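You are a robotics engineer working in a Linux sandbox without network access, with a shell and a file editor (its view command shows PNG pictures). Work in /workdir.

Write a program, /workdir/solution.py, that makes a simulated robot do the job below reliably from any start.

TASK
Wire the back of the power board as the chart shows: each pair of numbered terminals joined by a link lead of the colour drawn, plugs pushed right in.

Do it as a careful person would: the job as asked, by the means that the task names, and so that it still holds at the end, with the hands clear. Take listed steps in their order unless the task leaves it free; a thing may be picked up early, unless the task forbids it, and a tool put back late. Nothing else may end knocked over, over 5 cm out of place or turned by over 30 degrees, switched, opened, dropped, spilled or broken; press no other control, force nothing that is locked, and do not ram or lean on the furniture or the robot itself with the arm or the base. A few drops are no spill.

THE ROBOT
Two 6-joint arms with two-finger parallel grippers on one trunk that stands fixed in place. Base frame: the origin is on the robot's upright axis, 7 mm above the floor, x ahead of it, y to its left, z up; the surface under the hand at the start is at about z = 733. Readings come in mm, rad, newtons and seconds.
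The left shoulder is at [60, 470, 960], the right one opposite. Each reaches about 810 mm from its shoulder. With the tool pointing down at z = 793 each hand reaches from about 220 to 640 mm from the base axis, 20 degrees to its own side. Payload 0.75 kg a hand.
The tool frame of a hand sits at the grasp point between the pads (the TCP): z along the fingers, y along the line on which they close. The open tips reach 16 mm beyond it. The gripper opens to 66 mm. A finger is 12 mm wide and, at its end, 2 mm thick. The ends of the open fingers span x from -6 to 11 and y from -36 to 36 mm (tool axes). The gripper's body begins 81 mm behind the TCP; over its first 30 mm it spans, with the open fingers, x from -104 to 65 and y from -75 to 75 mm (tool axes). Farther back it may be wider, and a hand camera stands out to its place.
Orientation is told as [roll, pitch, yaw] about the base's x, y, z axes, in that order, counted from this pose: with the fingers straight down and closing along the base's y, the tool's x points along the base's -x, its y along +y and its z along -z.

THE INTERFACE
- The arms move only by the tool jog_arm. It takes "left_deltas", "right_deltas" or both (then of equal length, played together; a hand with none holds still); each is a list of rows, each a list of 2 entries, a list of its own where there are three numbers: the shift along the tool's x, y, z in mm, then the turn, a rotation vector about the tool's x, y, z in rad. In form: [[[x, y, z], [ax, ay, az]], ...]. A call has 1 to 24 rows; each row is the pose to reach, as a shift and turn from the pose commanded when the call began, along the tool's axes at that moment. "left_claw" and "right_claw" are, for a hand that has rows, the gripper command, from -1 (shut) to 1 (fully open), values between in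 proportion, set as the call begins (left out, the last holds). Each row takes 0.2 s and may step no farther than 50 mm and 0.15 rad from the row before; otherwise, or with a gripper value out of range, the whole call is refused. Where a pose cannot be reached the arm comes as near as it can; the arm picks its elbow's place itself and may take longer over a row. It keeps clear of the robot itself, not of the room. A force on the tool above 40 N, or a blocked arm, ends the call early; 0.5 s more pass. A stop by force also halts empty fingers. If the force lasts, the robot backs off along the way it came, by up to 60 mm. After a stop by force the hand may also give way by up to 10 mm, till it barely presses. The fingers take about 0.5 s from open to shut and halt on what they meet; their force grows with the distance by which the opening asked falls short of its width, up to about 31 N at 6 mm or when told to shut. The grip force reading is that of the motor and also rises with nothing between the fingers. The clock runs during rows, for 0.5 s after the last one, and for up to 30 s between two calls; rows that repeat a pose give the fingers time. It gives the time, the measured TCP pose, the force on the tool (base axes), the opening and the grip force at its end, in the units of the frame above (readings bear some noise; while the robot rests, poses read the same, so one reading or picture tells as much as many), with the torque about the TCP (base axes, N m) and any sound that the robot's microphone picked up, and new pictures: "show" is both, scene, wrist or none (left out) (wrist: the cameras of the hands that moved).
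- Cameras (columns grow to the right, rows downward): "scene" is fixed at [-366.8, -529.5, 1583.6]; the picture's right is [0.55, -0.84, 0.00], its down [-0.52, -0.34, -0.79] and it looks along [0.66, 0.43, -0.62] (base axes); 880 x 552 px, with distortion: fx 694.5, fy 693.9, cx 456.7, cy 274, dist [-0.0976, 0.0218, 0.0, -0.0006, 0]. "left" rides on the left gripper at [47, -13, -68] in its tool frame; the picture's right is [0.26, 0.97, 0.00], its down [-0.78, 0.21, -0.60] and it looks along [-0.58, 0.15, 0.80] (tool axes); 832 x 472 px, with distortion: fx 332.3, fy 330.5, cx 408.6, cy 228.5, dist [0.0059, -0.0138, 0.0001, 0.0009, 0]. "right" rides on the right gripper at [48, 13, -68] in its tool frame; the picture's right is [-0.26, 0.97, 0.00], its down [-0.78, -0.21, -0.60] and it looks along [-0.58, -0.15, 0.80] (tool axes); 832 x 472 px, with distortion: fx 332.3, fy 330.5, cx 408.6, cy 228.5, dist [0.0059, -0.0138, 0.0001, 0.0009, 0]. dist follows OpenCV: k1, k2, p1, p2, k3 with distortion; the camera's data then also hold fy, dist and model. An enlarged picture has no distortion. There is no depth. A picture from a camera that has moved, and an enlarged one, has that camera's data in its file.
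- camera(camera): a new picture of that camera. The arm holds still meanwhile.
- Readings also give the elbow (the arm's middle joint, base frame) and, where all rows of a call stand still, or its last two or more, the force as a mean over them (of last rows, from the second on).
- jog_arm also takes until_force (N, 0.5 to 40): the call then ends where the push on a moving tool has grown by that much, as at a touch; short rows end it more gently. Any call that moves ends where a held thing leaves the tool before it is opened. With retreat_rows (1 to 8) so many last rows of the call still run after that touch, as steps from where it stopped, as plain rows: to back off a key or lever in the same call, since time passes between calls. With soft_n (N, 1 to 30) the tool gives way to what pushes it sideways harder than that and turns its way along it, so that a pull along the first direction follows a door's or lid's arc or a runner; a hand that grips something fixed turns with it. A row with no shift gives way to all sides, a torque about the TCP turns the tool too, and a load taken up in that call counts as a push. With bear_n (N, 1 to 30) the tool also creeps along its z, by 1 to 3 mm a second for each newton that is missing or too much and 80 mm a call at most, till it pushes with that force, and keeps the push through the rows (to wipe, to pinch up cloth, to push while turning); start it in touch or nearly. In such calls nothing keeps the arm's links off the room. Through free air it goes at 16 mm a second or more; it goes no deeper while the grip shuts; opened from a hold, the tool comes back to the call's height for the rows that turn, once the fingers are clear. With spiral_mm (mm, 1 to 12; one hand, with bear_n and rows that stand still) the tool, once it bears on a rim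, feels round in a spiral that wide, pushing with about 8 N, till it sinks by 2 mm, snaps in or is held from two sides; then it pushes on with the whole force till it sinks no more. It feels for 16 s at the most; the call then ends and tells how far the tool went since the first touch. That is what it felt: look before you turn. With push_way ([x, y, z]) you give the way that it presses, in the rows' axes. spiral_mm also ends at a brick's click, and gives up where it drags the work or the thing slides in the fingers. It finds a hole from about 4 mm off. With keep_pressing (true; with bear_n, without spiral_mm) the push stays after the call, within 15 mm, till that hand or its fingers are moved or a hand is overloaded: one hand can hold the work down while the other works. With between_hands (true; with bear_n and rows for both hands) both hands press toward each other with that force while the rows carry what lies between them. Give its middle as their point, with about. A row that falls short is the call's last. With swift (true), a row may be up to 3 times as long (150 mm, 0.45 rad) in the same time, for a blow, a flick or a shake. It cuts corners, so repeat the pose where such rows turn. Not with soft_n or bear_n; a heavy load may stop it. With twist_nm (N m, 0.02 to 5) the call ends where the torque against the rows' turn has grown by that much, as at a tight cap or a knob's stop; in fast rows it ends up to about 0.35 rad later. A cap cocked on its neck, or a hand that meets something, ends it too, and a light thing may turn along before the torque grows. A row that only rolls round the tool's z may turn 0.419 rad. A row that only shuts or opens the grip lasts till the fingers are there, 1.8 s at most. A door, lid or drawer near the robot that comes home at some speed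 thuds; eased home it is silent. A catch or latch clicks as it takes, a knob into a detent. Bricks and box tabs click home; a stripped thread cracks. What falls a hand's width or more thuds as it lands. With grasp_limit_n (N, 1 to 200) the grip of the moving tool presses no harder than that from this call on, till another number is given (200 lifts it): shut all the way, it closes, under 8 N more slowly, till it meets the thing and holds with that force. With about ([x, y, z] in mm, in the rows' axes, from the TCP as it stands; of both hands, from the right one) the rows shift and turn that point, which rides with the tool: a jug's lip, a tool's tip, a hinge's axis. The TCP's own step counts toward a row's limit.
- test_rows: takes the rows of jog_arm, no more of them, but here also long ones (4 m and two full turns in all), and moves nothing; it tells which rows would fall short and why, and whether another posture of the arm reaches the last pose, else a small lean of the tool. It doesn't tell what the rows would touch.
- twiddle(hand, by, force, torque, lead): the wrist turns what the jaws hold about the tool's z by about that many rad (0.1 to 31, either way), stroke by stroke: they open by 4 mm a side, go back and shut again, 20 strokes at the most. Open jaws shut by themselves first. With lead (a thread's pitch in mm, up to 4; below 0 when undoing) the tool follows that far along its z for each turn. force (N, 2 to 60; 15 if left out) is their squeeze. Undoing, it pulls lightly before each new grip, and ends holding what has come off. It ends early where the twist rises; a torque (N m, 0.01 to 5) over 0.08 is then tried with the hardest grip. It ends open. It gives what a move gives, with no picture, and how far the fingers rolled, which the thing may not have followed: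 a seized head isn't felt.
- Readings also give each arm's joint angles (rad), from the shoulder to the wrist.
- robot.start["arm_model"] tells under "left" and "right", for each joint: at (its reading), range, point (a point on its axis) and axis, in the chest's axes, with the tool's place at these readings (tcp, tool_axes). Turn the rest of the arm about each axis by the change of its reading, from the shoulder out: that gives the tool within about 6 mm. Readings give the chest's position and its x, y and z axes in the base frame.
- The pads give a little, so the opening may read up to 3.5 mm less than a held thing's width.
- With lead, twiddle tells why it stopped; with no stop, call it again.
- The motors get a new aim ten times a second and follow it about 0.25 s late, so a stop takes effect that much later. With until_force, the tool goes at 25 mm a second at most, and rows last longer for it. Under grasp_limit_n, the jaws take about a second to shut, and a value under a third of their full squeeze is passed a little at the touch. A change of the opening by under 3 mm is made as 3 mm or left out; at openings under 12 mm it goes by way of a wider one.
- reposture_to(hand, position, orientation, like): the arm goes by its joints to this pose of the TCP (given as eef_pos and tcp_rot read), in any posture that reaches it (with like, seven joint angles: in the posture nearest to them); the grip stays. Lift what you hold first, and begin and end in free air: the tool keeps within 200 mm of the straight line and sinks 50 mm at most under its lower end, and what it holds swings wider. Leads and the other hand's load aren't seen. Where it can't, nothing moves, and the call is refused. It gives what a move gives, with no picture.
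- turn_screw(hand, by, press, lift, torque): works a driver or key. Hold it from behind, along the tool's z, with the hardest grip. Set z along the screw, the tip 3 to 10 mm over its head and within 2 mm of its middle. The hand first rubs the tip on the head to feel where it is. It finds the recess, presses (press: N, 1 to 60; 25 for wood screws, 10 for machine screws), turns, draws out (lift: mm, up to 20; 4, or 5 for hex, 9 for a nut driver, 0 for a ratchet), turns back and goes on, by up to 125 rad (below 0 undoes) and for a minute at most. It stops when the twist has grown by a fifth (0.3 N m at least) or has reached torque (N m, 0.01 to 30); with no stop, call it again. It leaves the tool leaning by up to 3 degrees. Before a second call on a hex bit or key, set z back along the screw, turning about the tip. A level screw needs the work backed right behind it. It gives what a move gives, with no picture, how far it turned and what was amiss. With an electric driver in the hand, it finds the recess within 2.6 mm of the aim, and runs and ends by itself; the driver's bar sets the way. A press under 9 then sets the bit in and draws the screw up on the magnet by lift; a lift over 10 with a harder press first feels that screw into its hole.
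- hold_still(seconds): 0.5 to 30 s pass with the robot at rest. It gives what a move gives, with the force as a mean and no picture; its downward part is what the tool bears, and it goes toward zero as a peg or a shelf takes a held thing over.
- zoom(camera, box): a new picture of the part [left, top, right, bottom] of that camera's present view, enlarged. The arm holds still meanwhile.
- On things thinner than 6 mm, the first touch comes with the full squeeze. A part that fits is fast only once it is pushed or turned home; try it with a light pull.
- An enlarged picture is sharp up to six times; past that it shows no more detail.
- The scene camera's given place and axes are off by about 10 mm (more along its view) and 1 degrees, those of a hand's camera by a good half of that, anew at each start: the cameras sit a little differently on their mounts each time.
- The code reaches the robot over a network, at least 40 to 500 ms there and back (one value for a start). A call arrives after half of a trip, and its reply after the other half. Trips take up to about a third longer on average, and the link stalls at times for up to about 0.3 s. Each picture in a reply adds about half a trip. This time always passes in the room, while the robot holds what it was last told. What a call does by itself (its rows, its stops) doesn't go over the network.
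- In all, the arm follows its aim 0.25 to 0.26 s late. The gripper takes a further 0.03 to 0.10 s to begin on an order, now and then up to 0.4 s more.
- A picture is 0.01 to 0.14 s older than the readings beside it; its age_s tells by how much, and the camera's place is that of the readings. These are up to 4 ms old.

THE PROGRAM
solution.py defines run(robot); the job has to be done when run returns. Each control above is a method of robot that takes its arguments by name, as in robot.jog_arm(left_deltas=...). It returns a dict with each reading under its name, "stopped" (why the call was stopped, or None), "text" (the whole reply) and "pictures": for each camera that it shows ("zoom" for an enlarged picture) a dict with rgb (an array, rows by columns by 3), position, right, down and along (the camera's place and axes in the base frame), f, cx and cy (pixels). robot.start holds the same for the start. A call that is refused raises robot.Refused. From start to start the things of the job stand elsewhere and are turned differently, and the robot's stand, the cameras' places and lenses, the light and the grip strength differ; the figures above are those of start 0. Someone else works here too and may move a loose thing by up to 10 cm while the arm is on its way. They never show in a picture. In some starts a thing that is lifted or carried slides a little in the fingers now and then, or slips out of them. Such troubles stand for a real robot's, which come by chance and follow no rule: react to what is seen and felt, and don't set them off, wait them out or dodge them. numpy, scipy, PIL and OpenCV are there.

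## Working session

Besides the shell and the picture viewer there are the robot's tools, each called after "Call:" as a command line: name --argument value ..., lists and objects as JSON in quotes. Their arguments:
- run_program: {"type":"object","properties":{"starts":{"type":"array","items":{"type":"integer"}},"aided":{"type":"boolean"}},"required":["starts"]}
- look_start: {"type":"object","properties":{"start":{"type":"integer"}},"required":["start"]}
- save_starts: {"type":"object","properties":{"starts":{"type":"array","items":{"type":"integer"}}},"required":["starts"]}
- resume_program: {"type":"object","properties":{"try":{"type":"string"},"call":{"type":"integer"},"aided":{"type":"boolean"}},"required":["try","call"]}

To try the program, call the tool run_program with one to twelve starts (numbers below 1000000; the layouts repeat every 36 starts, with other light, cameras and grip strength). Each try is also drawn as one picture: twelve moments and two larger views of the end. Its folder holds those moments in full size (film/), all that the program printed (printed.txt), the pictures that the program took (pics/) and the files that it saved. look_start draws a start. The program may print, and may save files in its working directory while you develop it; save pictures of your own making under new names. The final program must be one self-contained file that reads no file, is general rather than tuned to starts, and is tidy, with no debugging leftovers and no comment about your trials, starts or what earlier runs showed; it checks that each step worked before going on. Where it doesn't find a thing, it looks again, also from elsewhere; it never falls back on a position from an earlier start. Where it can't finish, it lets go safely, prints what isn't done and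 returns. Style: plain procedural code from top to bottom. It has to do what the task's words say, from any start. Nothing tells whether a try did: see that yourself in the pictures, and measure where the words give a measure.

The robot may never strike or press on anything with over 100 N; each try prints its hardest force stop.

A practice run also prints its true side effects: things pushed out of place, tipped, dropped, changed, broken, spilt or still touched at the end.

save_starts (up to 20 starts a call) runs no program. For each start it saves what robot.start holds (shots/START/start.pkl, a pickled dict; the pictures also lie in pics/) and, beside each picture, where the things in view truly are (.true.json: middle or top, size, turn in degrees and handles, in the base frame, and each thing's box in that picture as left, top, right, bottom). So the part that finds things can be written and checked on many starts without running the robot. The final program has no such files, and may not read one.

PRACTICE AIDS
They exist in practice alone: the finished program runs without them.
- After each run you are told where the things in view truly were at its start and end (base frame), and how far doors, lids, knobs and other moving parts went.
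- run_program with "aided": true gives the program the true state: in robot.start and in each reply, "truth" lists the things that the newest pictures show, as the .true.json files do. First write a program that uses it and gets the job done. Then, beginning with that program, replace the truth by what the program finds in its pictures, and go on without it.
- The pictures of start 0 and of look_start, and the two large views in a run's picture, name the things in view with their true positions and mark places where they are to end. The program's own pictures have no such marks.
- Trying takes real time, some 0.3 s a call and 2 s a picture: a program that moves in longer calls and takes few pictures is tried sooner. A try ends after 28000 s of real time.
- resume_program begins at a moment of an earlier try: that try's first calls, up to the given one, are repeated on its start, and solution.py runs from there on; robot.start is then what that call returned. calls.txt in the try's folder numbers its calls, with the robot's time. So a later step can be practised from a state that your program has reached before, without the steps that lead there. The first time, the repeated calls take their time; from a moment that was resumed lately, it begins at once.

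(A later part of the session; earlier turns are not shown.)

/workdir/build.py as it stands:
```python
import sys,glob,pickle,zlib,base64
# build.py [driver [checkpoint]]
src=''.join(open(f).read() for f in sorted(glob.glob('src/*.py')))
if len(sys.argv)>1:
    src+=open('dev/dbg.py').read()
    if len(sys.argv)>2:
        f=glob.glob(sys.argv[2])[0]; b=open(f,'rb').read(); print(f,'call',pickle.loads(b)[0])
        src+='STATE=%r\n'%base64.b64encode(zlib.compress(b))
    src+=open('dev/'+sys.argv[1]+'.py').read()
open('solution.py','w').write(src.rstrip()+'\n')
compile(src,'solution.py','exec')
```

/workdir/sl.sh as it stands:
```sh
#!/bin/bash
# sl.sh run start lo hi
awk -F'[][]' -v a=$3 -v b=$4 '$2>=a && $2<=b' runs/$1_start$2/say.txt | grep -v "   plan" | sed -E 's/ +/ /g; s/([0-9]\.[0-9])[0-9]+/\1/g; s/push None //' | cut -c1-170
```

```bash
cd /workdir && cat src/h_fit.py
```

```text
# ---------------------------------------------------------------- fitting plugs

def upright_pose(hand, number, axis, tip):
    """The roomiest attitude that holds a plug upright over a socket, and its merit; under 0 it will not do."""
    hole, best = socket_at(number), (-9.0, None)
    fixed, lean = obstacles(hole, level(5)), from_rotvec(unit(np.cross(axis, UP)) * np.arccos(axis[2]))
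    for skew in np.arange(-1.5, 1.51, 0.1):
        R = attitude(bearing(hand, hole) + skew) @ lean
        margin = min(joint_margin(hand, inverse(hand, hole + z * UP - R @ tip, R)) for z in (-14, 20))
        if margin > 0 and axis[2] > np.cos(1.0):
            room = clearance(fixed, hole - 10 * UP - R @ tip, R, 15)
            merit = (min(room, 9) + 1) / 10 + 3 * min(margin, 0.15) - 0.1 * abs(skew)
            best = max(best, (merit, R), key=lambda entry: entry[0])
    return best


def best_angle(hand, number):
    """The angle between plug and fingers that suits a socket best, allowing for a swivel that is a little off."""
    angles = np.arange(0.26, 0.9, 0.07)
    axes = np.stack([np.sin(angles), 0 * angles, np.cos(angles)], 1)
    merits = np.array([upright_pose(hand, number, axis, GRIP + 30 * axis)[0] for axis in axes]) - angles
    return angles[1 + np.min([merits[:-2], merits[1:-1], merits[2:]], 0).argmax()]


def swivel(hand, held, angle):
    """Turn a loosely held plug in the fingers by walking the hand round its pin, which bears on a corner stop."""
    side, pivot = SIDE[hand], from_board(np.add(STOPS[hand], [(0.5, 3, -2)[W.misses[hand] % 3], 0, 0]))
    length, fixed = np.linalg.norm(held.tip - GRIP) - 1.5, obstacles(pivot, level(MAT + 1))
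    plans = []
    for skew in (0.17, 0.0, 0.3):
        for roll in (0.3, 0.2, 0.1):
            frame = rot_z(W.board[3] - side * (np.pi / 2 + skew)) @ rot_x(side * roll)
            poses = []
            for tilt, inside in np.linspace([0.68, held.angle], [np.clip(angle, 0.5, 0.68), angle], 12):
                R = frame @ attitude(0, tilt)
                poses.append((pivot - R @ (GRIP + length * np.array([np.sin(inside), 0, np.cos(inside)])), R))
            margin = min(joint_margin(hand, inverse(hand, *poses[k])) for k in (0, 6, 11))
            room = min(clearance(fixed, *poses[k], 9) for k in (0, 6, 11))
            plans.append((min(room, 6) + 100 * min(margin, 0.05), frame, poses))
    _, frame, poses = max(plans, key=lambda plan: plan[0])
    R = poses[0][1]
    start = pivot - R @ (held.tip - 1.5 * held.axis) + 5 * frame[:, 0]
    travel(hand, start + 20 * frame[:, 2] - 20 * heading(W.board[3]), R, crossing_level(hand, start, 35))
    check_hold(hand)
    move(hand, start + 8 * frame[:, 2], R, step=8)
    settle(hand, start, R, 1.2, 3)
    grip(hand, 0, 7)
    follow(hand, [inverse(hand, p - frame[:, 0], R) for p, R in poses[:1] + poses + poses[-1:]], push=0 * UP)
    grip(hand, 0)
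    shift(hand, 3 * frame[:, 0], step=3, push=0 * UP)
    shift(hand, 45 * frame[:, 2] - 15 * heading(W.board[3]))


def point_out(hand, colour, number):
    """Swivel the held plug until it points out of the fingers as a socket needs it."""
    held, angle, beyond = see_held(hand, colour), best_angle(hand, number), 0.1
    for _ in range(4):
        if held.score < 0.12 or held.angle > 1.9 or abs(held.axis[1]) > 0.25 or (held.base - GRIP) @ held.axis < 5:
            raise Trouble("a plug sits askew in the fingers")
        if held.angle < angle + 0.2:
            return held
        swivel(hand, held, angle - beyond)
        before, held = held.angle, see_held(hand, colour)
        if held.angle > min(before - 0.1, angle + 0.55):
            W.misses[hand] += 1
        else:
            beyond += 0.7 * (held.angle - angle)
    return held


def hold_over(hand, held, number, height):
    """Bring the held plug upright over a socket, at a height on the way; gives it as seen there, and the attitude."""
    axis = held.axis
    for allowed in (0.05, 0.06, 0.1):
        merit, R = upright_pose(hand, number, axis, held.tip)
        if merit < 0:
            raise Trouble("a plug sits awkwardly in the fingers")
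        p = socket_at(number) - R @ held.tip
        if to_board(pose(hand)[0])[0] < -70:
            travel(hand, from_board([-80, SOCKETS[number - 1, 1], height]) - R @ held.tip, R, level(40))
        if np.linalg.norm(pose(hand)[0] - p) > 35 or np.sum(pose(hand)[1] * R) < 2.9:
            travel(hand, p + min(height, 40) * UP, R, p[2] + height)
        move(hand, p + 12 * UP, R, step=8)
        seen = see_held(hand, held.colour)
        held = seen if seen.score > min(held.score, 0.3) else held
        held.view = seen.view
        if held.axis @ axis > np.cos(allowed):
            return held, R
        axis = unit(held.axis + axis) if held.axis @ axis > np.cos(0.1) else held.axis
    raise Trouble("a plug would not stay upright")


def steer(hand, tip, R, place, **options):
    """Move the held plug's tip toward a place; tells where it has got to."""
    move(hand, place - R @ tip, R, **options)
    check_hold(hand)
    p, axes = pose(hand)
    return p + axes @ tip


def touch_down(hand, tip, R, spot):
    """Set the pin on a block, which tells how far from the camera its tip really is."""
    steer(hand, tip, R, spot + 10 * UP, step=5)
    steer(hand, tip, R, spot + 5 * UP, step=5)
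    for depth in (2, 4.5, 7):
        touch = (steer(hand, tip, R, spot - depth * UP, step=2, push=0 * UP) - spot)[2]
        if touch + depth > 2.2 or pressing(hand) > 9:
            break
    sight = unit(tip - camera_pose(hand, np.zeros(3), np.eye(3))[0])
    return tip - sight * np.clip(touch, -5, 3) / (R @ sight)[2]


def feel_in(hand, tip, R, ring):
    """Feel a pin into a socket and push it on as far as the grip allows; tells where the tip is, from the ring."""
    def go(to, **options):
        return steer(hand, tip, R, ring + to, **options) - ring

    offsets = np.mgrid[-4:4.1:0.25, -4:4.1:0.25, 0:1].reshape(3, -1).T
    chance = np.exp(-np.linalg.norm(offsets, axis=1) / 0.7)
    landed = pose(hand)[0] + pose(hand)[1] @ tip - ring
    for _ in range(7):
        aim = offsets[cv2.GaussianBlur(chance.reshape(33, 33), (0, 0), 3).argmax()]
        go(landed * [1, 1, 0] + 4 * UP, step=4, push=0 * UP)
        go(aim + 3 * UP, step=4)
        landed = go(aim - 3.5 * UP, step=2, push=-1.5 * UP)
        if landed[2] < -1.6:
            aim = landed * [1, 1, 0]
            for force in (4, 8, 12, 14, 16):
                landed = go(aim + (landed[2] - 2.5) * UP, step=2, push=-force * UP)
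                if landed[2] < -8 or pressing(hand) > 20 or (force > 10 and landed[2] > -3.5):
                    break
            if landed[2] < -3.5:
                break
        chance *= 1 - 0.9 * np.exp(-(np.linalg.norm((offsets - landed)[:, :2], axis=1) / 1.2) ** 4)
    relax(hand)
    return landed


def sweep(hand, tip, R, ring, way):
    """Push a cord off a socket with the held plug's pin: along a way, or against it if there is more room."""
    fixed, near = obstacles(ring, level(5)), np.cross(way, UP) * np.sign(np.cross(way, UP) @ R[:, 0])

    def free(at):
        return (np.linalg.norm((fixed - at)[:, :2], axis=1).min(initial=50) > RADIUS + 2
                and clearance(fixed, at - R @ tip, R, 9) > 1 and reaches(hand, at - R @ tip, R))

    lines = [[ring + 1.5 * UP + back * near + sign * far * way for far in range(-8, 29, 4)]
             for sign in (1, -1) for back in (8, -8)]
    lines = [list(itertools.takewhile(free, line)) for line in lines]
    line = lines[np.argmax([len(line) - rank for rank, line in enumerate(lines)])]
    if len(line) > 3:
        tip = touch_down(hand, tip, R, ring - 6.5 * way)
        steer(hand, tip, R, ring - 6.5 * way + 6 * UP, step=4, push=0 * UP)
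        for at in (line[0] + 5 * UP, line[0], line[-1], line[-2] + 8 * UP):
            steer(hand, tip, R, at, step=3)


def clear_socket(hand, held, number, height):
    """Hold a plug over a socket with no cord across it, if that can be had.

    Gives the plug as seen there, the hand's attitude, the socket's ring and a way from it that is free of cords.
    """
    for sign in (1, 1, -1, 0):
        held, R = hold_over(hand, held, number, height)
        ring = ring_near(held.view, number)
        ring = socket_at(number) if ring is None else ring
        cord = cord_across(held.view, ring)
        if cord is None or not sign:
            return held, R, ring, unit(R[:, 0] * [1, 1, 0]) if cord is None else -cord
        sweep(hand, held.tip, R, ring, sign * cord)


def insert(hand, held, number, height):
    """Get the held plug's pin well into a socket; tells where the socket was felt and how far the plug stands out."""
    for attempt in range(3):
        held, R, ring, beside = clear_socket(hand, held, number, height)
        tip = touch_down(hand, held.tip, R, ring + 6.5 * rot_z(2.1 * attempt) @ beside)
        W.engaged, W.fitted[number] = True, held.colour
        landed = feel_in(hand, tip, R, ring)
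        if landed[2] < -4.5:
            # A plug that folds over in the fingers lets the hand sink too, but takes it aside.
            seen = see_held(hand, held.colour) if np.linalg.norm(landed[:2]) > 2.5 else held
            if seen.score < 0.25 or seen.axis @ held.axis > np.cos(0.3):
                return ring + landed * [1, 1, 0], W.board[4] * PIN + landed[2]
            held = seen
        shift(hand, (12 - landed[2]) * UP, step=4)
        W.engaged = False
        del W.fitted[number]
    raise Trouble("the pin did not go in")


def push_home(hand, p, R, sway, floor):
    """Press straight down over a place, then rocking to all sides, with a force that is kept by its reading."""
    excess = 0.0
    for force, x, y in ((12, 0, 0), (22, 0, 0), (28, 0, 0),
                        (30, 1, 0), (30, -1, 0), (30, 0, 1), (30, 0, -1), (32, 0, 0)):
        z = pose(hand)[0][2]
        if z < floor or opening(hand) < 2.5:
            break
        try:
            move(hand, np.r_[p[:2], z], R, step=1, push=np.array([sway * x, sway * y, excess - force]))
        except Trouble:
            return
        if z - pose(hand)[0][2] < 0.6 or pressing(hand) > force:
            excess = np.clip(excess + 0.6 * (pressing(hand) - force), -8, 15)
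    relax(hand)


def press(hand, R, hole, gap, sway):
    """Take a plug that stands in its socket by the tail and push it home; tells how far it still stands out."""
    scale, lean = W.board[4], -R[2, 0]
    edge = FINGERTIP + [3.5 * lean, 0, 0]
    p = hole + (scale * BODY + gap + 2 + (5.1 - 3.5 * lean) * lean) * UP - R @ edge
    back = unit(R[:, 0] * [1, 1, 0])
    for grope in (5 * back - 2 * UP, -10 * back, 5 * back - 4 * UP, 4 * back, 0):
        grip(hand, 15)
        move(hand, p, R, step=6)
        settle(hand, p, R, 1.0, 3)
        grip(hand, 0)
        if 3.2 < opening(hand) / scale < 7.4:
            break
        p = p + (5 * UP if opening(hand) > 5 else -4 * UP if opening(hand) > 1.2 else grope)
    else:
        raise Trouble("a plug's tail could not be taken")
    push_home(hand, p, R, sway, level(BODY - 5) - (R @ edge)[2])
    # The tail tapers, so the opening tells how far above the plug's body the fingertips hold it.
    tips = pose(hand)[0] + pose(hand)[1] @ edge
    gap = tips[2] - hole[2] - scale * BODY - 2.7 * (6.6 * scale - opening(hand)) - lean
    if not -3.5 < gap < scale * PIN or not 3.2 < opening(hand) / scale < 7.4:
        raise Trouble("the fingers slid off a plug's tail")
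    return gap


def rake(hand, hole, way):
    """Draw both fingertips along the block past a plug, to push out a cord that is caught under it."""
    fixed, was, plans = obstacles(hole, level(5)), pose(hand), []
    for lean, skew, flip in itertools.product(np.arange(0, 0.5, 0.06), (0, 0.3, -0.3), (0, np.pi)):
        R = (from_rotvec(lean * np.cross(heading(bearing(hand, hole)), UP))
             @ attitude(np.arctan2(way[1], way[0]) + skew + flip))
        width = 11.5 + 28 * abs(R[2, 1])
        p = hole + np.abs(R[2, :2]) @ [5.1, 6] * UP - R @ (FINGERTIP - [0, 14 * R[2, 1], 0])
        if straight_path(hand, was, (p + 30 * UP, R)) is None or not reaches(hand, p - 8 * way, R):
            continue
        for far in (15, 11, 7):
            room = min(clearance(fixed, p + at * way, R, width) for at in (-8, far / 2, far))
            if room > -2 and reaches(hand, p + far * way, R):
                merit = min(room, 1) - 8 * lean - 3 * abs(skew) + far / 8 + 0.4 * np.sum(R * was[1])
                plans.append((merit, p, R, width, far))
    if not plans:
        return
    _, p, R, width, far = max(plans, key=lambda plan: plan[0])
    grip(hand, width + 6)
    move(hand, p + 30 * UP, R, step=5)
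    move(hand, p - 8 * way + 8 * UP, R, step=5)
    move(hand, p - 8 * way - UP, R, step=3, push=0 * UP)
    skim = p + np.clip((pose(hand)[0] - p)[2] + 1.1, 0.3, 2.8) * UP
    move(hand, skim - 8 * way + UP, R, step=1, push=0 * UP, width=width)
    for at in range(-1, far + 1, 4):
        move(hand, skim + at * way, R, step=2, push=0 * UP)
        if np.linalg.norm(W.reading[hand + "_wrist_force"]) > 25:
            break
    move(hand, p + 30 * UP, R, step=4, push=0 * UP, width=width + 6)
    move(hand, *was, step=5)


def rise(hand, height, way=None):
    """Draw the fingers back and up, or along a way, step by step; False as soon as something holds the hand."""
    p, R = pose(hand)
    while p[2] < height:
        p = lifted(hand, p + 10 * unit(0.5 * UP - R[:, 2] if way is None else way), R, 0)[0]
        move(hand, p, R, step=5)
        if (p - pose(hand)[0]) @ (UP if way is None else unit(way)) > 5:
            return False
    return True


def back_out(hand, turn, far):
    """The pose that takes the backs of the fingers up to so far from where they are, without going higher."""
    p, R = pose(hand)
    tips, best = p + R @ FINGERTIP, (0, p, R)
    fixed = obstacles(tips, min(level(-1), tips[2]))
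    room = min(clearance(fixed, p, R, 15), 1)
    for lean, back, aside, share in itertools.product((0, 0.15, 0.3, 0.45), (0, 12, 24, 36),
                                                      (0, -0.3, 0.3), (1, 0.5, 0)):
        by = back * (R[:, 0] + aside * R[:, 1])
        by[2] = np.clip(by[2], min(level(10) - tips[2], 0), 0)
        attitudes = [(t, rot_z(t * share * turn) @ R @ rot_y(-t * lean)) for t in (0.35, 0.7, 1)]
        poses = [(tips + t * by - A @ FINGERTIP, A) for t, A in attitudes]
        merit = min(back + 85 * lean, far) - 0.1 * back - 10 * lean - 5 * abs(aside) + 30 * share * abs(turn)
        if merit > best[0] and all(reaches(hand, *at) and clearance(fixed, *at, 15) >= room for at in poses):
            best = (merit, *poses[-1])
    return best[1:]


def withdraw(hand):
    """Open the fingers and leave the board.

    A standing loop of cord may have slipped over the shoulder on a finger's back, and would lift the board with it.
    So the hand first backs out from under it.
    """
    grip(hand, 15 if W.engaged else max(opening(hand), 18))
    engaged, W.engaged = W.engaged, False
    for turn, far in ((0, 36 * engaged), (0, 70), (0.5, 70), (-0.5, 70)):
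        move(hand, *back_out(hand, turn, far), step=5, turn=0.07)
        low = pose(hand)
        if rise(hand, level(70)):
            return
        move(hand, *low, step=5)
    raise Trouble("the hand is caught in a cord")


def seat(hand, number, hole, gap):
    """Push a plug that stands in its socket right in, raking from under it a cord that keeps it out."""
    R, raked = pose(hand)[1], []
    W.engaged = True
    for attempt in range(5):
        felt = press(hand, R, hole, gap, 6 if attempt else 3)
        W.pressed.add(number)
        gap = (gap + felt) / 2 if attempt and felt > gap - 1.5 else felt
        view = look_at(hand, hole + 6 * UP, 30)
        if gap < {True: 2.8, None: 1.5, False: 0.8 if attempt else -9}[looks_flush(view, W.fitted[number], hole)]:
            W.home.add(number)
            break
        way = cord_under(view, hole, raked)
        if attempt == 4 or (attempt > 1 and way is None):
            W.proud.add(number)
            break
        if way is not None and gap < 4.5:
            raked.append(way)
            rake(hand, hole, way)
    withdraw(hand)


def revisit(hand, number):
    """Look whether a plug stands in a socket after all, and if so seat it."""
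    hole, angle = socket_at(number), best_angle(hand, number)
    axis = np.array([np.sin(angle), 0, np.cos(angle)])
    R = upright_pose(hand, number, axis, GRIP + 30 * axis)[1]
    take_turn(hand)
    travel(hand, *lifted(hand, hole - R @ (FINGERTIP + [0, 0, 20]), R, level(85)), level(100), width=30)
    for aside in (0, 18, -36):
        shift(hand, aside * R[:, 1] - abs(aside) / 3 * R[:, 2])
        view = look_at(hand, hole + 15 * UP, 32)
        plug = standing_plug(view, W.fitted[number], number)
        if plug or is_bare(view, number):
            break
    if plug or (number in W.pressed and not is_bare(view, number)):
        move(hand, *lifted(hand, hole - R @ (FINGERTIP + [0, 0, 15]), R, level(72)), step=8)
        seat(hand, number, hole, max((plug.base - hole)[2], 0) + 1 if plug else 2)
    else:
        W.pressed.discard(number)
        del W.fitted[number]
```

```bash
cd /workdir && cat src/j_job.py
```

```text
# ---------------------------------------------------------------- the job

def search_spots():
    """Places to look at, beside the board first."""
    places = ((-110, 280), (0, 510), (-120, 80), (0, 80), (30, 290), (-110, 540), (130, 450), (30, 650))
    return [from_board([x, side * y, MAT]) for x, y in places for side in (1, -1)]


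def take_stock():
    """Note where the leads' plugs lie beside the board, by colour and side."""
    for hand in reversed(HANDS):
        for spot in search_spots()[HANDS.index(hand):4:2]:
            view = survey(hand, spot)
            for colour in COLOURS:
                if (colour, hand) not in W.stock:
                    plugs = [plug for plug in loose_plugs(view, colour, 2, lambda place: 0.45) if plug.score > 0.3]
                    if plugs:
                        W.stock[colour, hand] = np.array([middle(plug) for plug in plugs])


def choose_lead(colour, *numbers):
    """The lead for a link, with the order of its two sockets and the hand for each."""
    long = colour in LONG_COLOURS
    far = {hand: max(distance(hand, socket_at(n)) for n in numbers) for hand in HANDS}
    from_stop = {hand: min(np.linalg.norm(SOCKETS[n - 1] - STOPS[hand][:2]) for n in numbers) for hand in HANDS}
    hand = min((h for h in HANDS if long or from_stop[h] < 190),
               key=lambda h: max(far[h], 640) + 40 * ((colour, h) not in W.stock) + 0.1 * from_stop[h])
    ends = [(n, nearest_hand(socket_at(n)) if long and distance(hand, socket_at(n)) > 660 else hand)
            for n in sorted(numbers, key=lambda n: np.linalg.norm(SOCKETS[n - 1] - STOPS[hand][:2]))]
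    if long and (colour, ends[0][1]) not in W.stock:
        ends.reverse()
    side = ends[0][1] if (colour, ends[0][1]) in W.stock else OTHER[ends[0][1]]
    place = np.mean(W.stock.pop((colour, side), [lane_spot(hand, 0)]), 0)
    return SimpleNamespace(colour=colour, long=long, ends=ends, place=place)


def search(lead):
    """The handiest loose plug of a lead: near where it was last, else wherever it may have got to.

    Gives the plug, the hand for it, and whether it has to be towed out of where it lies.
    """
    others = [place for (colour, _), places in W.stock.items() if colour == lead.colour for place in places]
    tether = 430 if lead.long else 260

    def beyond(place):
        return np.linalg.norm(place - socket_at(lead.anchor)) - tether if lead.anchor else 0

    def doubt(place):
        away = np.linalg.norm(place - lead.place)
        foreign = beyond(place) > 0 or any(np.linalg.norm(place - other) < min(away, 150) for other in others)
        return foreign + min(away / 1000, 0.2)

    spots = sorted((spot for spot in search_spots() if beyond(spot) < 70), key=lambda s: np.linalg.norm(s - lead.place))
    choices = []
    for count, spot in enumerate([lead.place] + spots):
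        view = survey(lead.hand if distance(lead.hand, spot) < 620 else nearest_hand(spot), spot)
        for plug in loose_plugs(view, lead.colour, 1 if lead.anchor and len(lead.tried) < 2 else 2, doubt):
            failures = sum(np.linalg.norm((plug.base - place)[:2]) < 8 for place in lead.tried)
            for hand in HANDS:
                if distance(hand, plug.base) < 760:
                    cost, unsure = plan_grasp(hand, plug).cost, plug.score < SURE
                    stuck = not unsure and distance(hand, plug.base) < 640 and (cost > 15 or failures in (2, 4))
                    cost = ((min(cost, 15) if stuck else cost) + 3 * failures + 4 * (hand != lead.hand)
                            + 3 * max(0.5 - plug.score, 0) + 12 * unsure)
                    choices.append((unsure or failures > 4, cost, plug, hand, stuck))
        choices.sort(key=lambda choice: choice[:2])
        if choices and choices[0][1] < (12 if lead.anchor else 8.5) + 3 * count:
            break
    if not choices:
        raise Trouble("no loose %s plug was found" % lead.colour)
    return choices[0][2:]


def stage(hand, lead, number):
    """Lay the held plug in front of the board for the hand that is to fit it."""
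    side = SIDE[lead.hand]
    spot = lane_spot(lead.hand, SOCKETS[(lead.anchor or number) - 1, 1] if hand == lead.hand else -300 * side)
    while hand != lead.hand and side * spot[1] < 0:
        spot = lane_spot(lead.hand, to_board(spot)[1] + 10 * side)
    if not lead.anchor and not lead.long:
        trail_down(hand, spot + 110 * SIDE[hand] * heading(W.board[3] + np.pi / 2), spot)
    lead.place, W.stagings = spot, W.stagings + (hand == lead.hand)
    put_down(hand, spot)


def fit_plug(lead, number):
    """One try at getting a plug of a lead into a socket."""
    plug, hand, stuck = search(lead)
    lead.place = middle(plug) if plug.score > SURE else lead.place
    lead.tried.append(plug.base)
    if stuck:
        lead.place = lane_spot(hand, SOCKETS[(lead.anchor or number) - 1, 1])
        tow(hand, plug, lead.place)
        return
    if not pick(hand, plug) or hand != lead.hand:
        stage(hand, lead, number)
        return
    trailing = not lead.anchor and not lead.long
    if trailing:
        lead.place = lane_spot(hand, (STOPS[hand][1] + SOCKETS[number - 1, 1]) / 2 - 50 * SIDE[hand])
        trail_down(hand, lead.place, from_board(STOPS[hand]))
    held = point_out(hand, lead.colour, number)
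    seat(hand, number, *insert(hand, held, number, 18 if trailing else 50))


def let_go(y):
    """After a mishap, put down what is still held near a y on the board and get clear; tells where, if anywhere."""
    spot, hand = None, max(HANDS, key=lambda hand: np.linalg.norm(pose(hand)[0] - parking(hand)))
    try:
        relax(hand)
        if 1.2 < opening(hand) < 12 and not W.engaged and rise(hand, level(60)):
            spot = lane_spot(hand, y)
            put_down(hand, spot)
    except Trouble as trouble:
        print("While putting a plug down:", trouble)
    try:
        withdraw(hand)
    except Trouble as trouble:
        print("While getting clear:", trouble)
    return spot


def check_place(hand):
    """Make sure that the board still lies between its corner stops, while enough rings are bare to tell."""
    for y in (0, 60 * SIDE[hand]):
        rings = find_rings(survey(hand, from_board([-70, y, 0])), W.board[:3] - [120, 240, 0], (960, 480), 0.5)
        if len(W.fitted) > 8 or np.any(np.linalg.norm(rings[:, None] - from_board(SOCKETS), axis=2) < 5):
            return
    raise Trouble("the board has left its place")


def wire(lead):
    """Fit those of a lead's plugs that are not right in yet."""
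    for number, lead.hand in lead.ends:
        lead.anchor, lead.tried = next((n for n, _ in lead.ends if n != number and n in W.fitted), None), []
        revisits = W.stagings = 0
        for _ in range(10):
            if number in W.home | W.proud or (number in W.pressed and revisits > 1):
                break
            try:
                if number in W.fitted:
                    revisits += number in W.pressed
                    revisit(lead.hand, number)
                else:
                    fit_plug(lead, number)
            except Trouble as trouble:
                print("Socket %d: %s" % (number, trouble))
                spot = let_go(SOCKETS[(lead.anchor or number) - 1, 1])
                lead.place, W.mishaps = lead.place if spot is None else spot, W.mishaps + 1
                if W.mishaps > 24:
                    raise Trouble("too much went wrong")
                check_place(lead.hand)
        if number not in W.fitted:
            return


def check_board():
    """Look over the board for sockets that have lost their plugs."""
    for hand in HANDS:
        survey(hand, from_board([-45, 70 * SIDE[hand], 0]))
        view = look_at(hand, from_board([0, 70 * SIDE[hand], 0]), 100)
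        for number in W.fitted:
            if is_bare(view, number):
                print("Socket %d is empty again" % number)
                W.home.discard(number)


def run(robot):
    begin(robot)
    links, leads = [], []
    try:
        calibrate()
        links = read_chart()
        take_stock()
        for link in links:
            leads.append(choose_lead(*link))
            wire(leads[-1])
        check_board()
        W.proud.clear()
        for lead in leads:
            wire(lead)
        for hand in HANDS:
            take_turn(hand)
    except Trouble as trouble:
        print("Stopped:", trouble)
    for title, done in (("Plugged in:", True), ("Not done:", False)):
        names = ["%d to %d (%s)" % (a, b, colour) for colour, a, b in links if ({a, b} <= W.home) == done]
        if names or not (links or done):
            print(title, ", ".join(names) or "all links")
```

```bash
cd /workdir && python3 build.py && ./sl.sh 057 82 540 740 | head -90
```

```text
[540] at [-123.7 -121.9 22.1] miss [ 0.6 -0.3 -0.0] F [1.7, 1.1, 2.4] w 34.1
[543] at [-121.8 -79.9 1.2] miss [-1.6 -0.2 -1. ] F [-6.7, -10.7, -0.2] w 34.1
[545] inspect yellow [-135.8 -83.0 -35.0] [-0.9 0.0 -0.2] s81 t75 moved [-0.3 -0.1 0.8] 
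[546] at [-119.1 -80.7 -38.2] miss [ 1.0 -0.9 -1.1 ] F [-2.0, -0.9, 2.6] w 20.0
[547] at [-120.2 -80.2 -49.4 ] miss [-0.0 -0.4 -1.2] push [0. 0. 0.] F [-1.6, -1.5, 2.0] w 20.0
[548] at [-119.0 -78.8 -52.8] miss [ 1.0 0.9 -0.7] push [0. 0. 0.] F [-7.8, -10.4, 2.2] w 20.0
[549] at [-118.7 -78.2 -51.9] miss [1.3 1.5 2.1] push [0. 0. 0.] F [6.8, 8.1, -3.0] w 20.0
[550] at [-118.7 -78.3 -51.9] miss [-0. -0.1 0. ] push [0. 0. 0.] F [3.0, 3.2, -1.7] w 20.0
[552] at [-119. -78.1 -9.5] miss [-0.2 0.1 -1.3] F [1.1, 0.8, -4.1] w 8.1
[552] picked True w 8.1
[554] held angle 75 y -0.0 out 17.8 tip [33.0 -0.0 20.9] s53 w 8.1 world y87 t75 
[554] swivel to 41 ()
[556] at [-96.6 -92.9 -14.2] miss [-0.6 -0.0 -1.1] F [-1.0, 0.5, 1.9] w 8.4
[557] at [-71.7 -92.7 -24.1] miss [ 0.7 -0.3 0.4] F [-6.2, -4.3, 2.6] w 8.4
[558] at [-68.8 -93.0 -32.8] miss [ 1.3 -1.1 -0.6] F [-4.4, -4.0, 3.2] w 8.4
[559] at [-69.6 -91.2 -33.0] miss [ 0.4 0.6 -0.8] F [6.0, 6.3, -4.8] w 8.4
[561] at [ -72.6 -104.3 -24.4 ] miss [-4.9 8.1 3.3] push [0. 0. 0.] F [3.2, 5.4, -2.7] w 8.8
[563] at [ -72.5 -101.9 -24.4 ] miss [ 0.5 -0.5 0.1 ] push [0. 0. 0.] F [-5.8, -4.1, 1.8] w 8.1
[564] at [ -99.9 -102.9 18.4] miss [ 0.7 1.2 -0.1 ] F [6.2, 5.3, -4.0] w 8.1
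[566] held angle 57 y 0.2 out 18.4 tip [28.7 0.0 30.4] s85 w 8.1 world y-125 t25 
[567] at [-65.8 28.5 62.9] miss [-1.7 0.2 2.1] F [-2.0, -6.7, 2.4] w 8.1
[568] at [14.4 26.3 54.3] miss [ 2.6 -1.9 1.0] F [0.7, 1.9, 1.4] w 8.1
[569] at [11.5 28.1 25.6] miss [-0.4 -0.1 0.3] F [-3.0, -7.0, 3.9] w 8.1
[571] held angle 59 y 0.5 out 18.5 tip [29.1 0.1 30.0] s68 w 8.1 world y-255 t2 
[571] ring 7 None
[571] !! sweep [0.6 0.7]
[572] at [ 8.7 23.7 23.8] miss [ 0.9 -0.1 0.4] F [5.2, 9.9, -6.3] w 8.1
[573] at [ 7.8 23.9 18.5] miss [0.0 0. 0.1] F [0.6, 2.1, 2.3] w 8.1
[574] at [ 8.9 23.8 13.0] miss [ 1.0 -0. 1.6] push [0. 0. 0.] F [-5.2, -6.5, 5.7] w 8.1
[575] at [ 9.0 24.5 12.9] miss [1.2 0.7 4.0] push [0. 0. 0.] F [-0.9, -2.8, 6.8] w 8.1
[576] at [ 8.9 23.7 17.7] miss [-0.0 -0.8 -1.1] push [0. 0. 0.] F [1.0, 0.7, -4.5] w 8.1
[577] at [ 1.9 29.0 18.1] miss [-0.5 -0.1 -1.2 ] F [4.0, 6.9, -5.3] w 8.1
[578] at [ 1.7 28.2 12.7] miss [-0.6 -0.9 -1.6] F [-3.9, -5.3, 4.2] w 8.1
[579] at [25.2 51.1 13.9] miss [ 0.0 -0.4 -0.4] F [-5.9, -11.3, 2.4] w 8.1
[580] at [22.1 49.5 21.8] miss [-0.2 0.7 -0.5] F [7.4, 11.8, -5.5] w 8.1
[580] !! Socket 7: a plug sits awkwardly in the fingers
[591] back [-0. 0. -0.] 0.0 0.0
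[600] === FIT yellow 7 right
[604] confirm yellow [-138.2 -103.3 -36.9 ] [-0.4 -0.8 -0.2] s63 t77 moved [ 0.1 0.1 -2.0] 
[604] survey right yellow [-125. -92. -35.] [([-138, -103], 0.6)]
[604] chosen [-138. -103. -37.] right
[605] at [-163.6 -68.5 19.9] miss [-0.9 0.2 0.1 ] F [0.9, 1.2, 2.8] w 33.9
[608] at [-123.6 -93.8 -0.9] miss [ 3.1 -3.3 -0.8 ] F [-7.4, -8.4, 1.2] w 33.9
[610] inspect yellow [-138.2 -103.3 -37.3] [-0.4 -0.8 -0.1] s78 t80 moved [-0.0 -0.0 -0.4] 
[611] at [-127.2 -89.9 -41.5 ] miss [-0.5 0.2 -1. ] F [0.5, 0.4, 2.0] w 19.8
[612] at [-126.6 -90.5 -51.2] miss [ 0.0 -0.3 0.2] push [0. 0. 0.] F [1.4, 1.8, 1.4] w 19.8
[613] at [-126.4 -90.3 -56.0] miss [ 0.2 -0.1 -0.5] push [0. 0. 0.] F [-8.2, -9.7, 2.5] w 19.8
[614] at [-126.5 -90.4 -57.0] miss [ 0.2 -0.2 0.4] push [0. 0. 0.] F [-7.5, -10.4, 2.6] w 19.8
[615] at [-126.2 -90.1 -57.0] miss [0.5 0.0 2.4] push [0. 0. 0.] F [2.2, 2.0, 3.9] w 19.8
[616] at [-126.2 -90.1 -56.9] miss [-0. 0. 0.1] push [0. 0. 0.] F [0.3, 0.9, 0.6] w 19.8
[618] at [-126.9 -90.9 -13.1] miss [-0.7 -0.7 -1.7 ] F [0.6, 1.9, -3.3] w 8.1
[618] picked True w 8.1
[620] held angle 87 y -0.3 out 17.3 tip [33.9 -0.2 13.2] s60 w 8.1 world y-208 t87 
[620] swivel to 41 ()
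[621] at [-98.5 -89.5 -17.9] miss [ 1.4 -0.3 0.2] F [1.9, 0.2, 2.0] w 7.9
[622] at [-77.5 -88.3 -30.3] miss [-1. -0.3 -0.7] F [-6.2, -4.5, 1.2] w 7.9
[623] at [-74.4 -87.8 -37.4] miss [-0.1 -0.4 -0.2] F [-4.8, -4.7, 2.5] w 7.9
[625] at [ -76.1 -103.5 -26.2] miss [-7.4 9.3 2.0] push [0. 0. 0.] F [4.7, 7.6, -3.1] w 8.8
[627] at [ -78.5 -100.5 -27.0] miss [-1.2 0.4 -0.6] push [0. 0. 0.] F [-5.3, -4.5, 2.9] w 8.1
[628] at [-106.3 -103.4 15.6] miss [-0.1 1.0 -0.2] F [6.1, 4.2, -3.6] w 8.1
[630] held angle 59 y -0.5 out 17.4 tip [29.1 -0.2 28.0] s86 w 8.1 world y-119 t26 
[630] swivel to 33 ()
[631] at [-96.3 -99.9 -9.6] miss [-0.5 0.1 0.7] F [0.8, 0.1, 1.3] w 8.1
[632] at [ -72.9 -100.6 -22.3] miss [-0.6 -1.0 -0.4] F [-4.1, -4.4, 2.3] w 8.1
[633] at [-70.3 -99.8 -29.6 ] miss [-0.3 -0.7 -0.1 ] F [-5.6, -3.8, 3.3] w 8.1
[635] at [ -74.6 -110.0 -31.9] miss [-7.9 5.9 -2.9] push [0. 0. 0.] F [-0.1, 2.2, -3.3] w 8.6
[637] at [ -76.5 -106.8 -32.6] miss [-1.4 0.8 -0.2] push [0. 0. 0.] F [-3.9, -3.4, 2.3] w 8.4
[638] at [-105.0 -107.0 9.9] miss [-0.4 2.0 -0.3] F [5.3, 4.9, -3.9] w 8.4
[640] held angle 52 y 0.5 out 17.9 tip [27.0 0.0 31.6 ] s91 w 8.4 world y-129 t25 
[641] at [-65.8 29.0 60.5] miss [-0.9 1.2 1.6] F [-2.2, -4.7, 1.0] w 7.9
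[642] at [11.7 24.4 47.5] miss [ 0.6 -3.2 -3.8] F [-3.6, -6.3, 1.8] w 7.9
[643] at [10.5 28.0 22.7] miss [-0.6 0.2 -0.6] F [-4.8, -8.1, 2.9] w 7.9
[645] held angle 53 y 0.4 out 17.6 tip [27.3 0.0 30.7] s64 w 7.9 world y-216 t0 
[645] ring 7 [-0.0 0.1 0. ]
[645] !! sweep [0.8 0.5]
[646] at [ 6.8 25.9 21.4] miss [0.6 0.8 0.3] F [7.1, 12.2, -3.7] w 7.9
[647] at [ 6.5 25.4 15.9] miss [ 0.3 0.3 -0.2] F [2.0, 1.5, 1.6] w 7.9
[648] at [ 6.9 25.1 10.8] miss [ 0.7 -0.0 1.7] push [0. 0. 0.] F [0.5, 2.3, 2.8] w 7.9
[649] at [ 7.1 25.6 10.9] miss [0.8 0.4 4.2] push [0. 0. 0.] F [-1.2, -1.6, 4.8] w 7.9
[650] at [ 7.6 25.6 18.6] miss [0.7 0.2 1.8] push [0. 0. 0.] F [2.7, 5.4, -3.7] w 7.9
[651] at [23.0 24.8 16.5] miss [-0.3 -1. -0.8] F [-6.4, -10.0, 2.9] w 7.9
[652] at [22.6 25.9 11.9] miss [-0.8 0.0 -0.4] F [-5.4, -10.0, 3.0] w 7.9
[653] at [-7.0 7.9 13.3] miss [0.6 0.2 1.0] F [6.5, 9.1, -4.7] w 7.9
[654] at [-4.0 9.0 19.1] miss [ 0.2 -0.7 -1.1] F [0.3, -0.3, -3.7] w 7.9
[655] at [11.2 27.3 23.0] miss [-0.5 -0.9 -0.1] F [-5.1, -10.0, 2.8] w 7.9
[657] held angle 51 y 0.2 out 17.5 tip [27.2 0.0 30.6] s64 w 7.9 world y-77 t1 
[657] ring 7 None
[657] !! sweep [0.9 0.4]
[658] at [ 4.8 27.0 21.3] miss [-1.1 1.4 0.2] F [6.6, 11.7, -4.6] w 7.9
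[659] at [ 6.9 24.6 14.9] miss [ 1.0 -0.8 -1.0] F [-1.4, -0.2, 1.8] w 7.9
```

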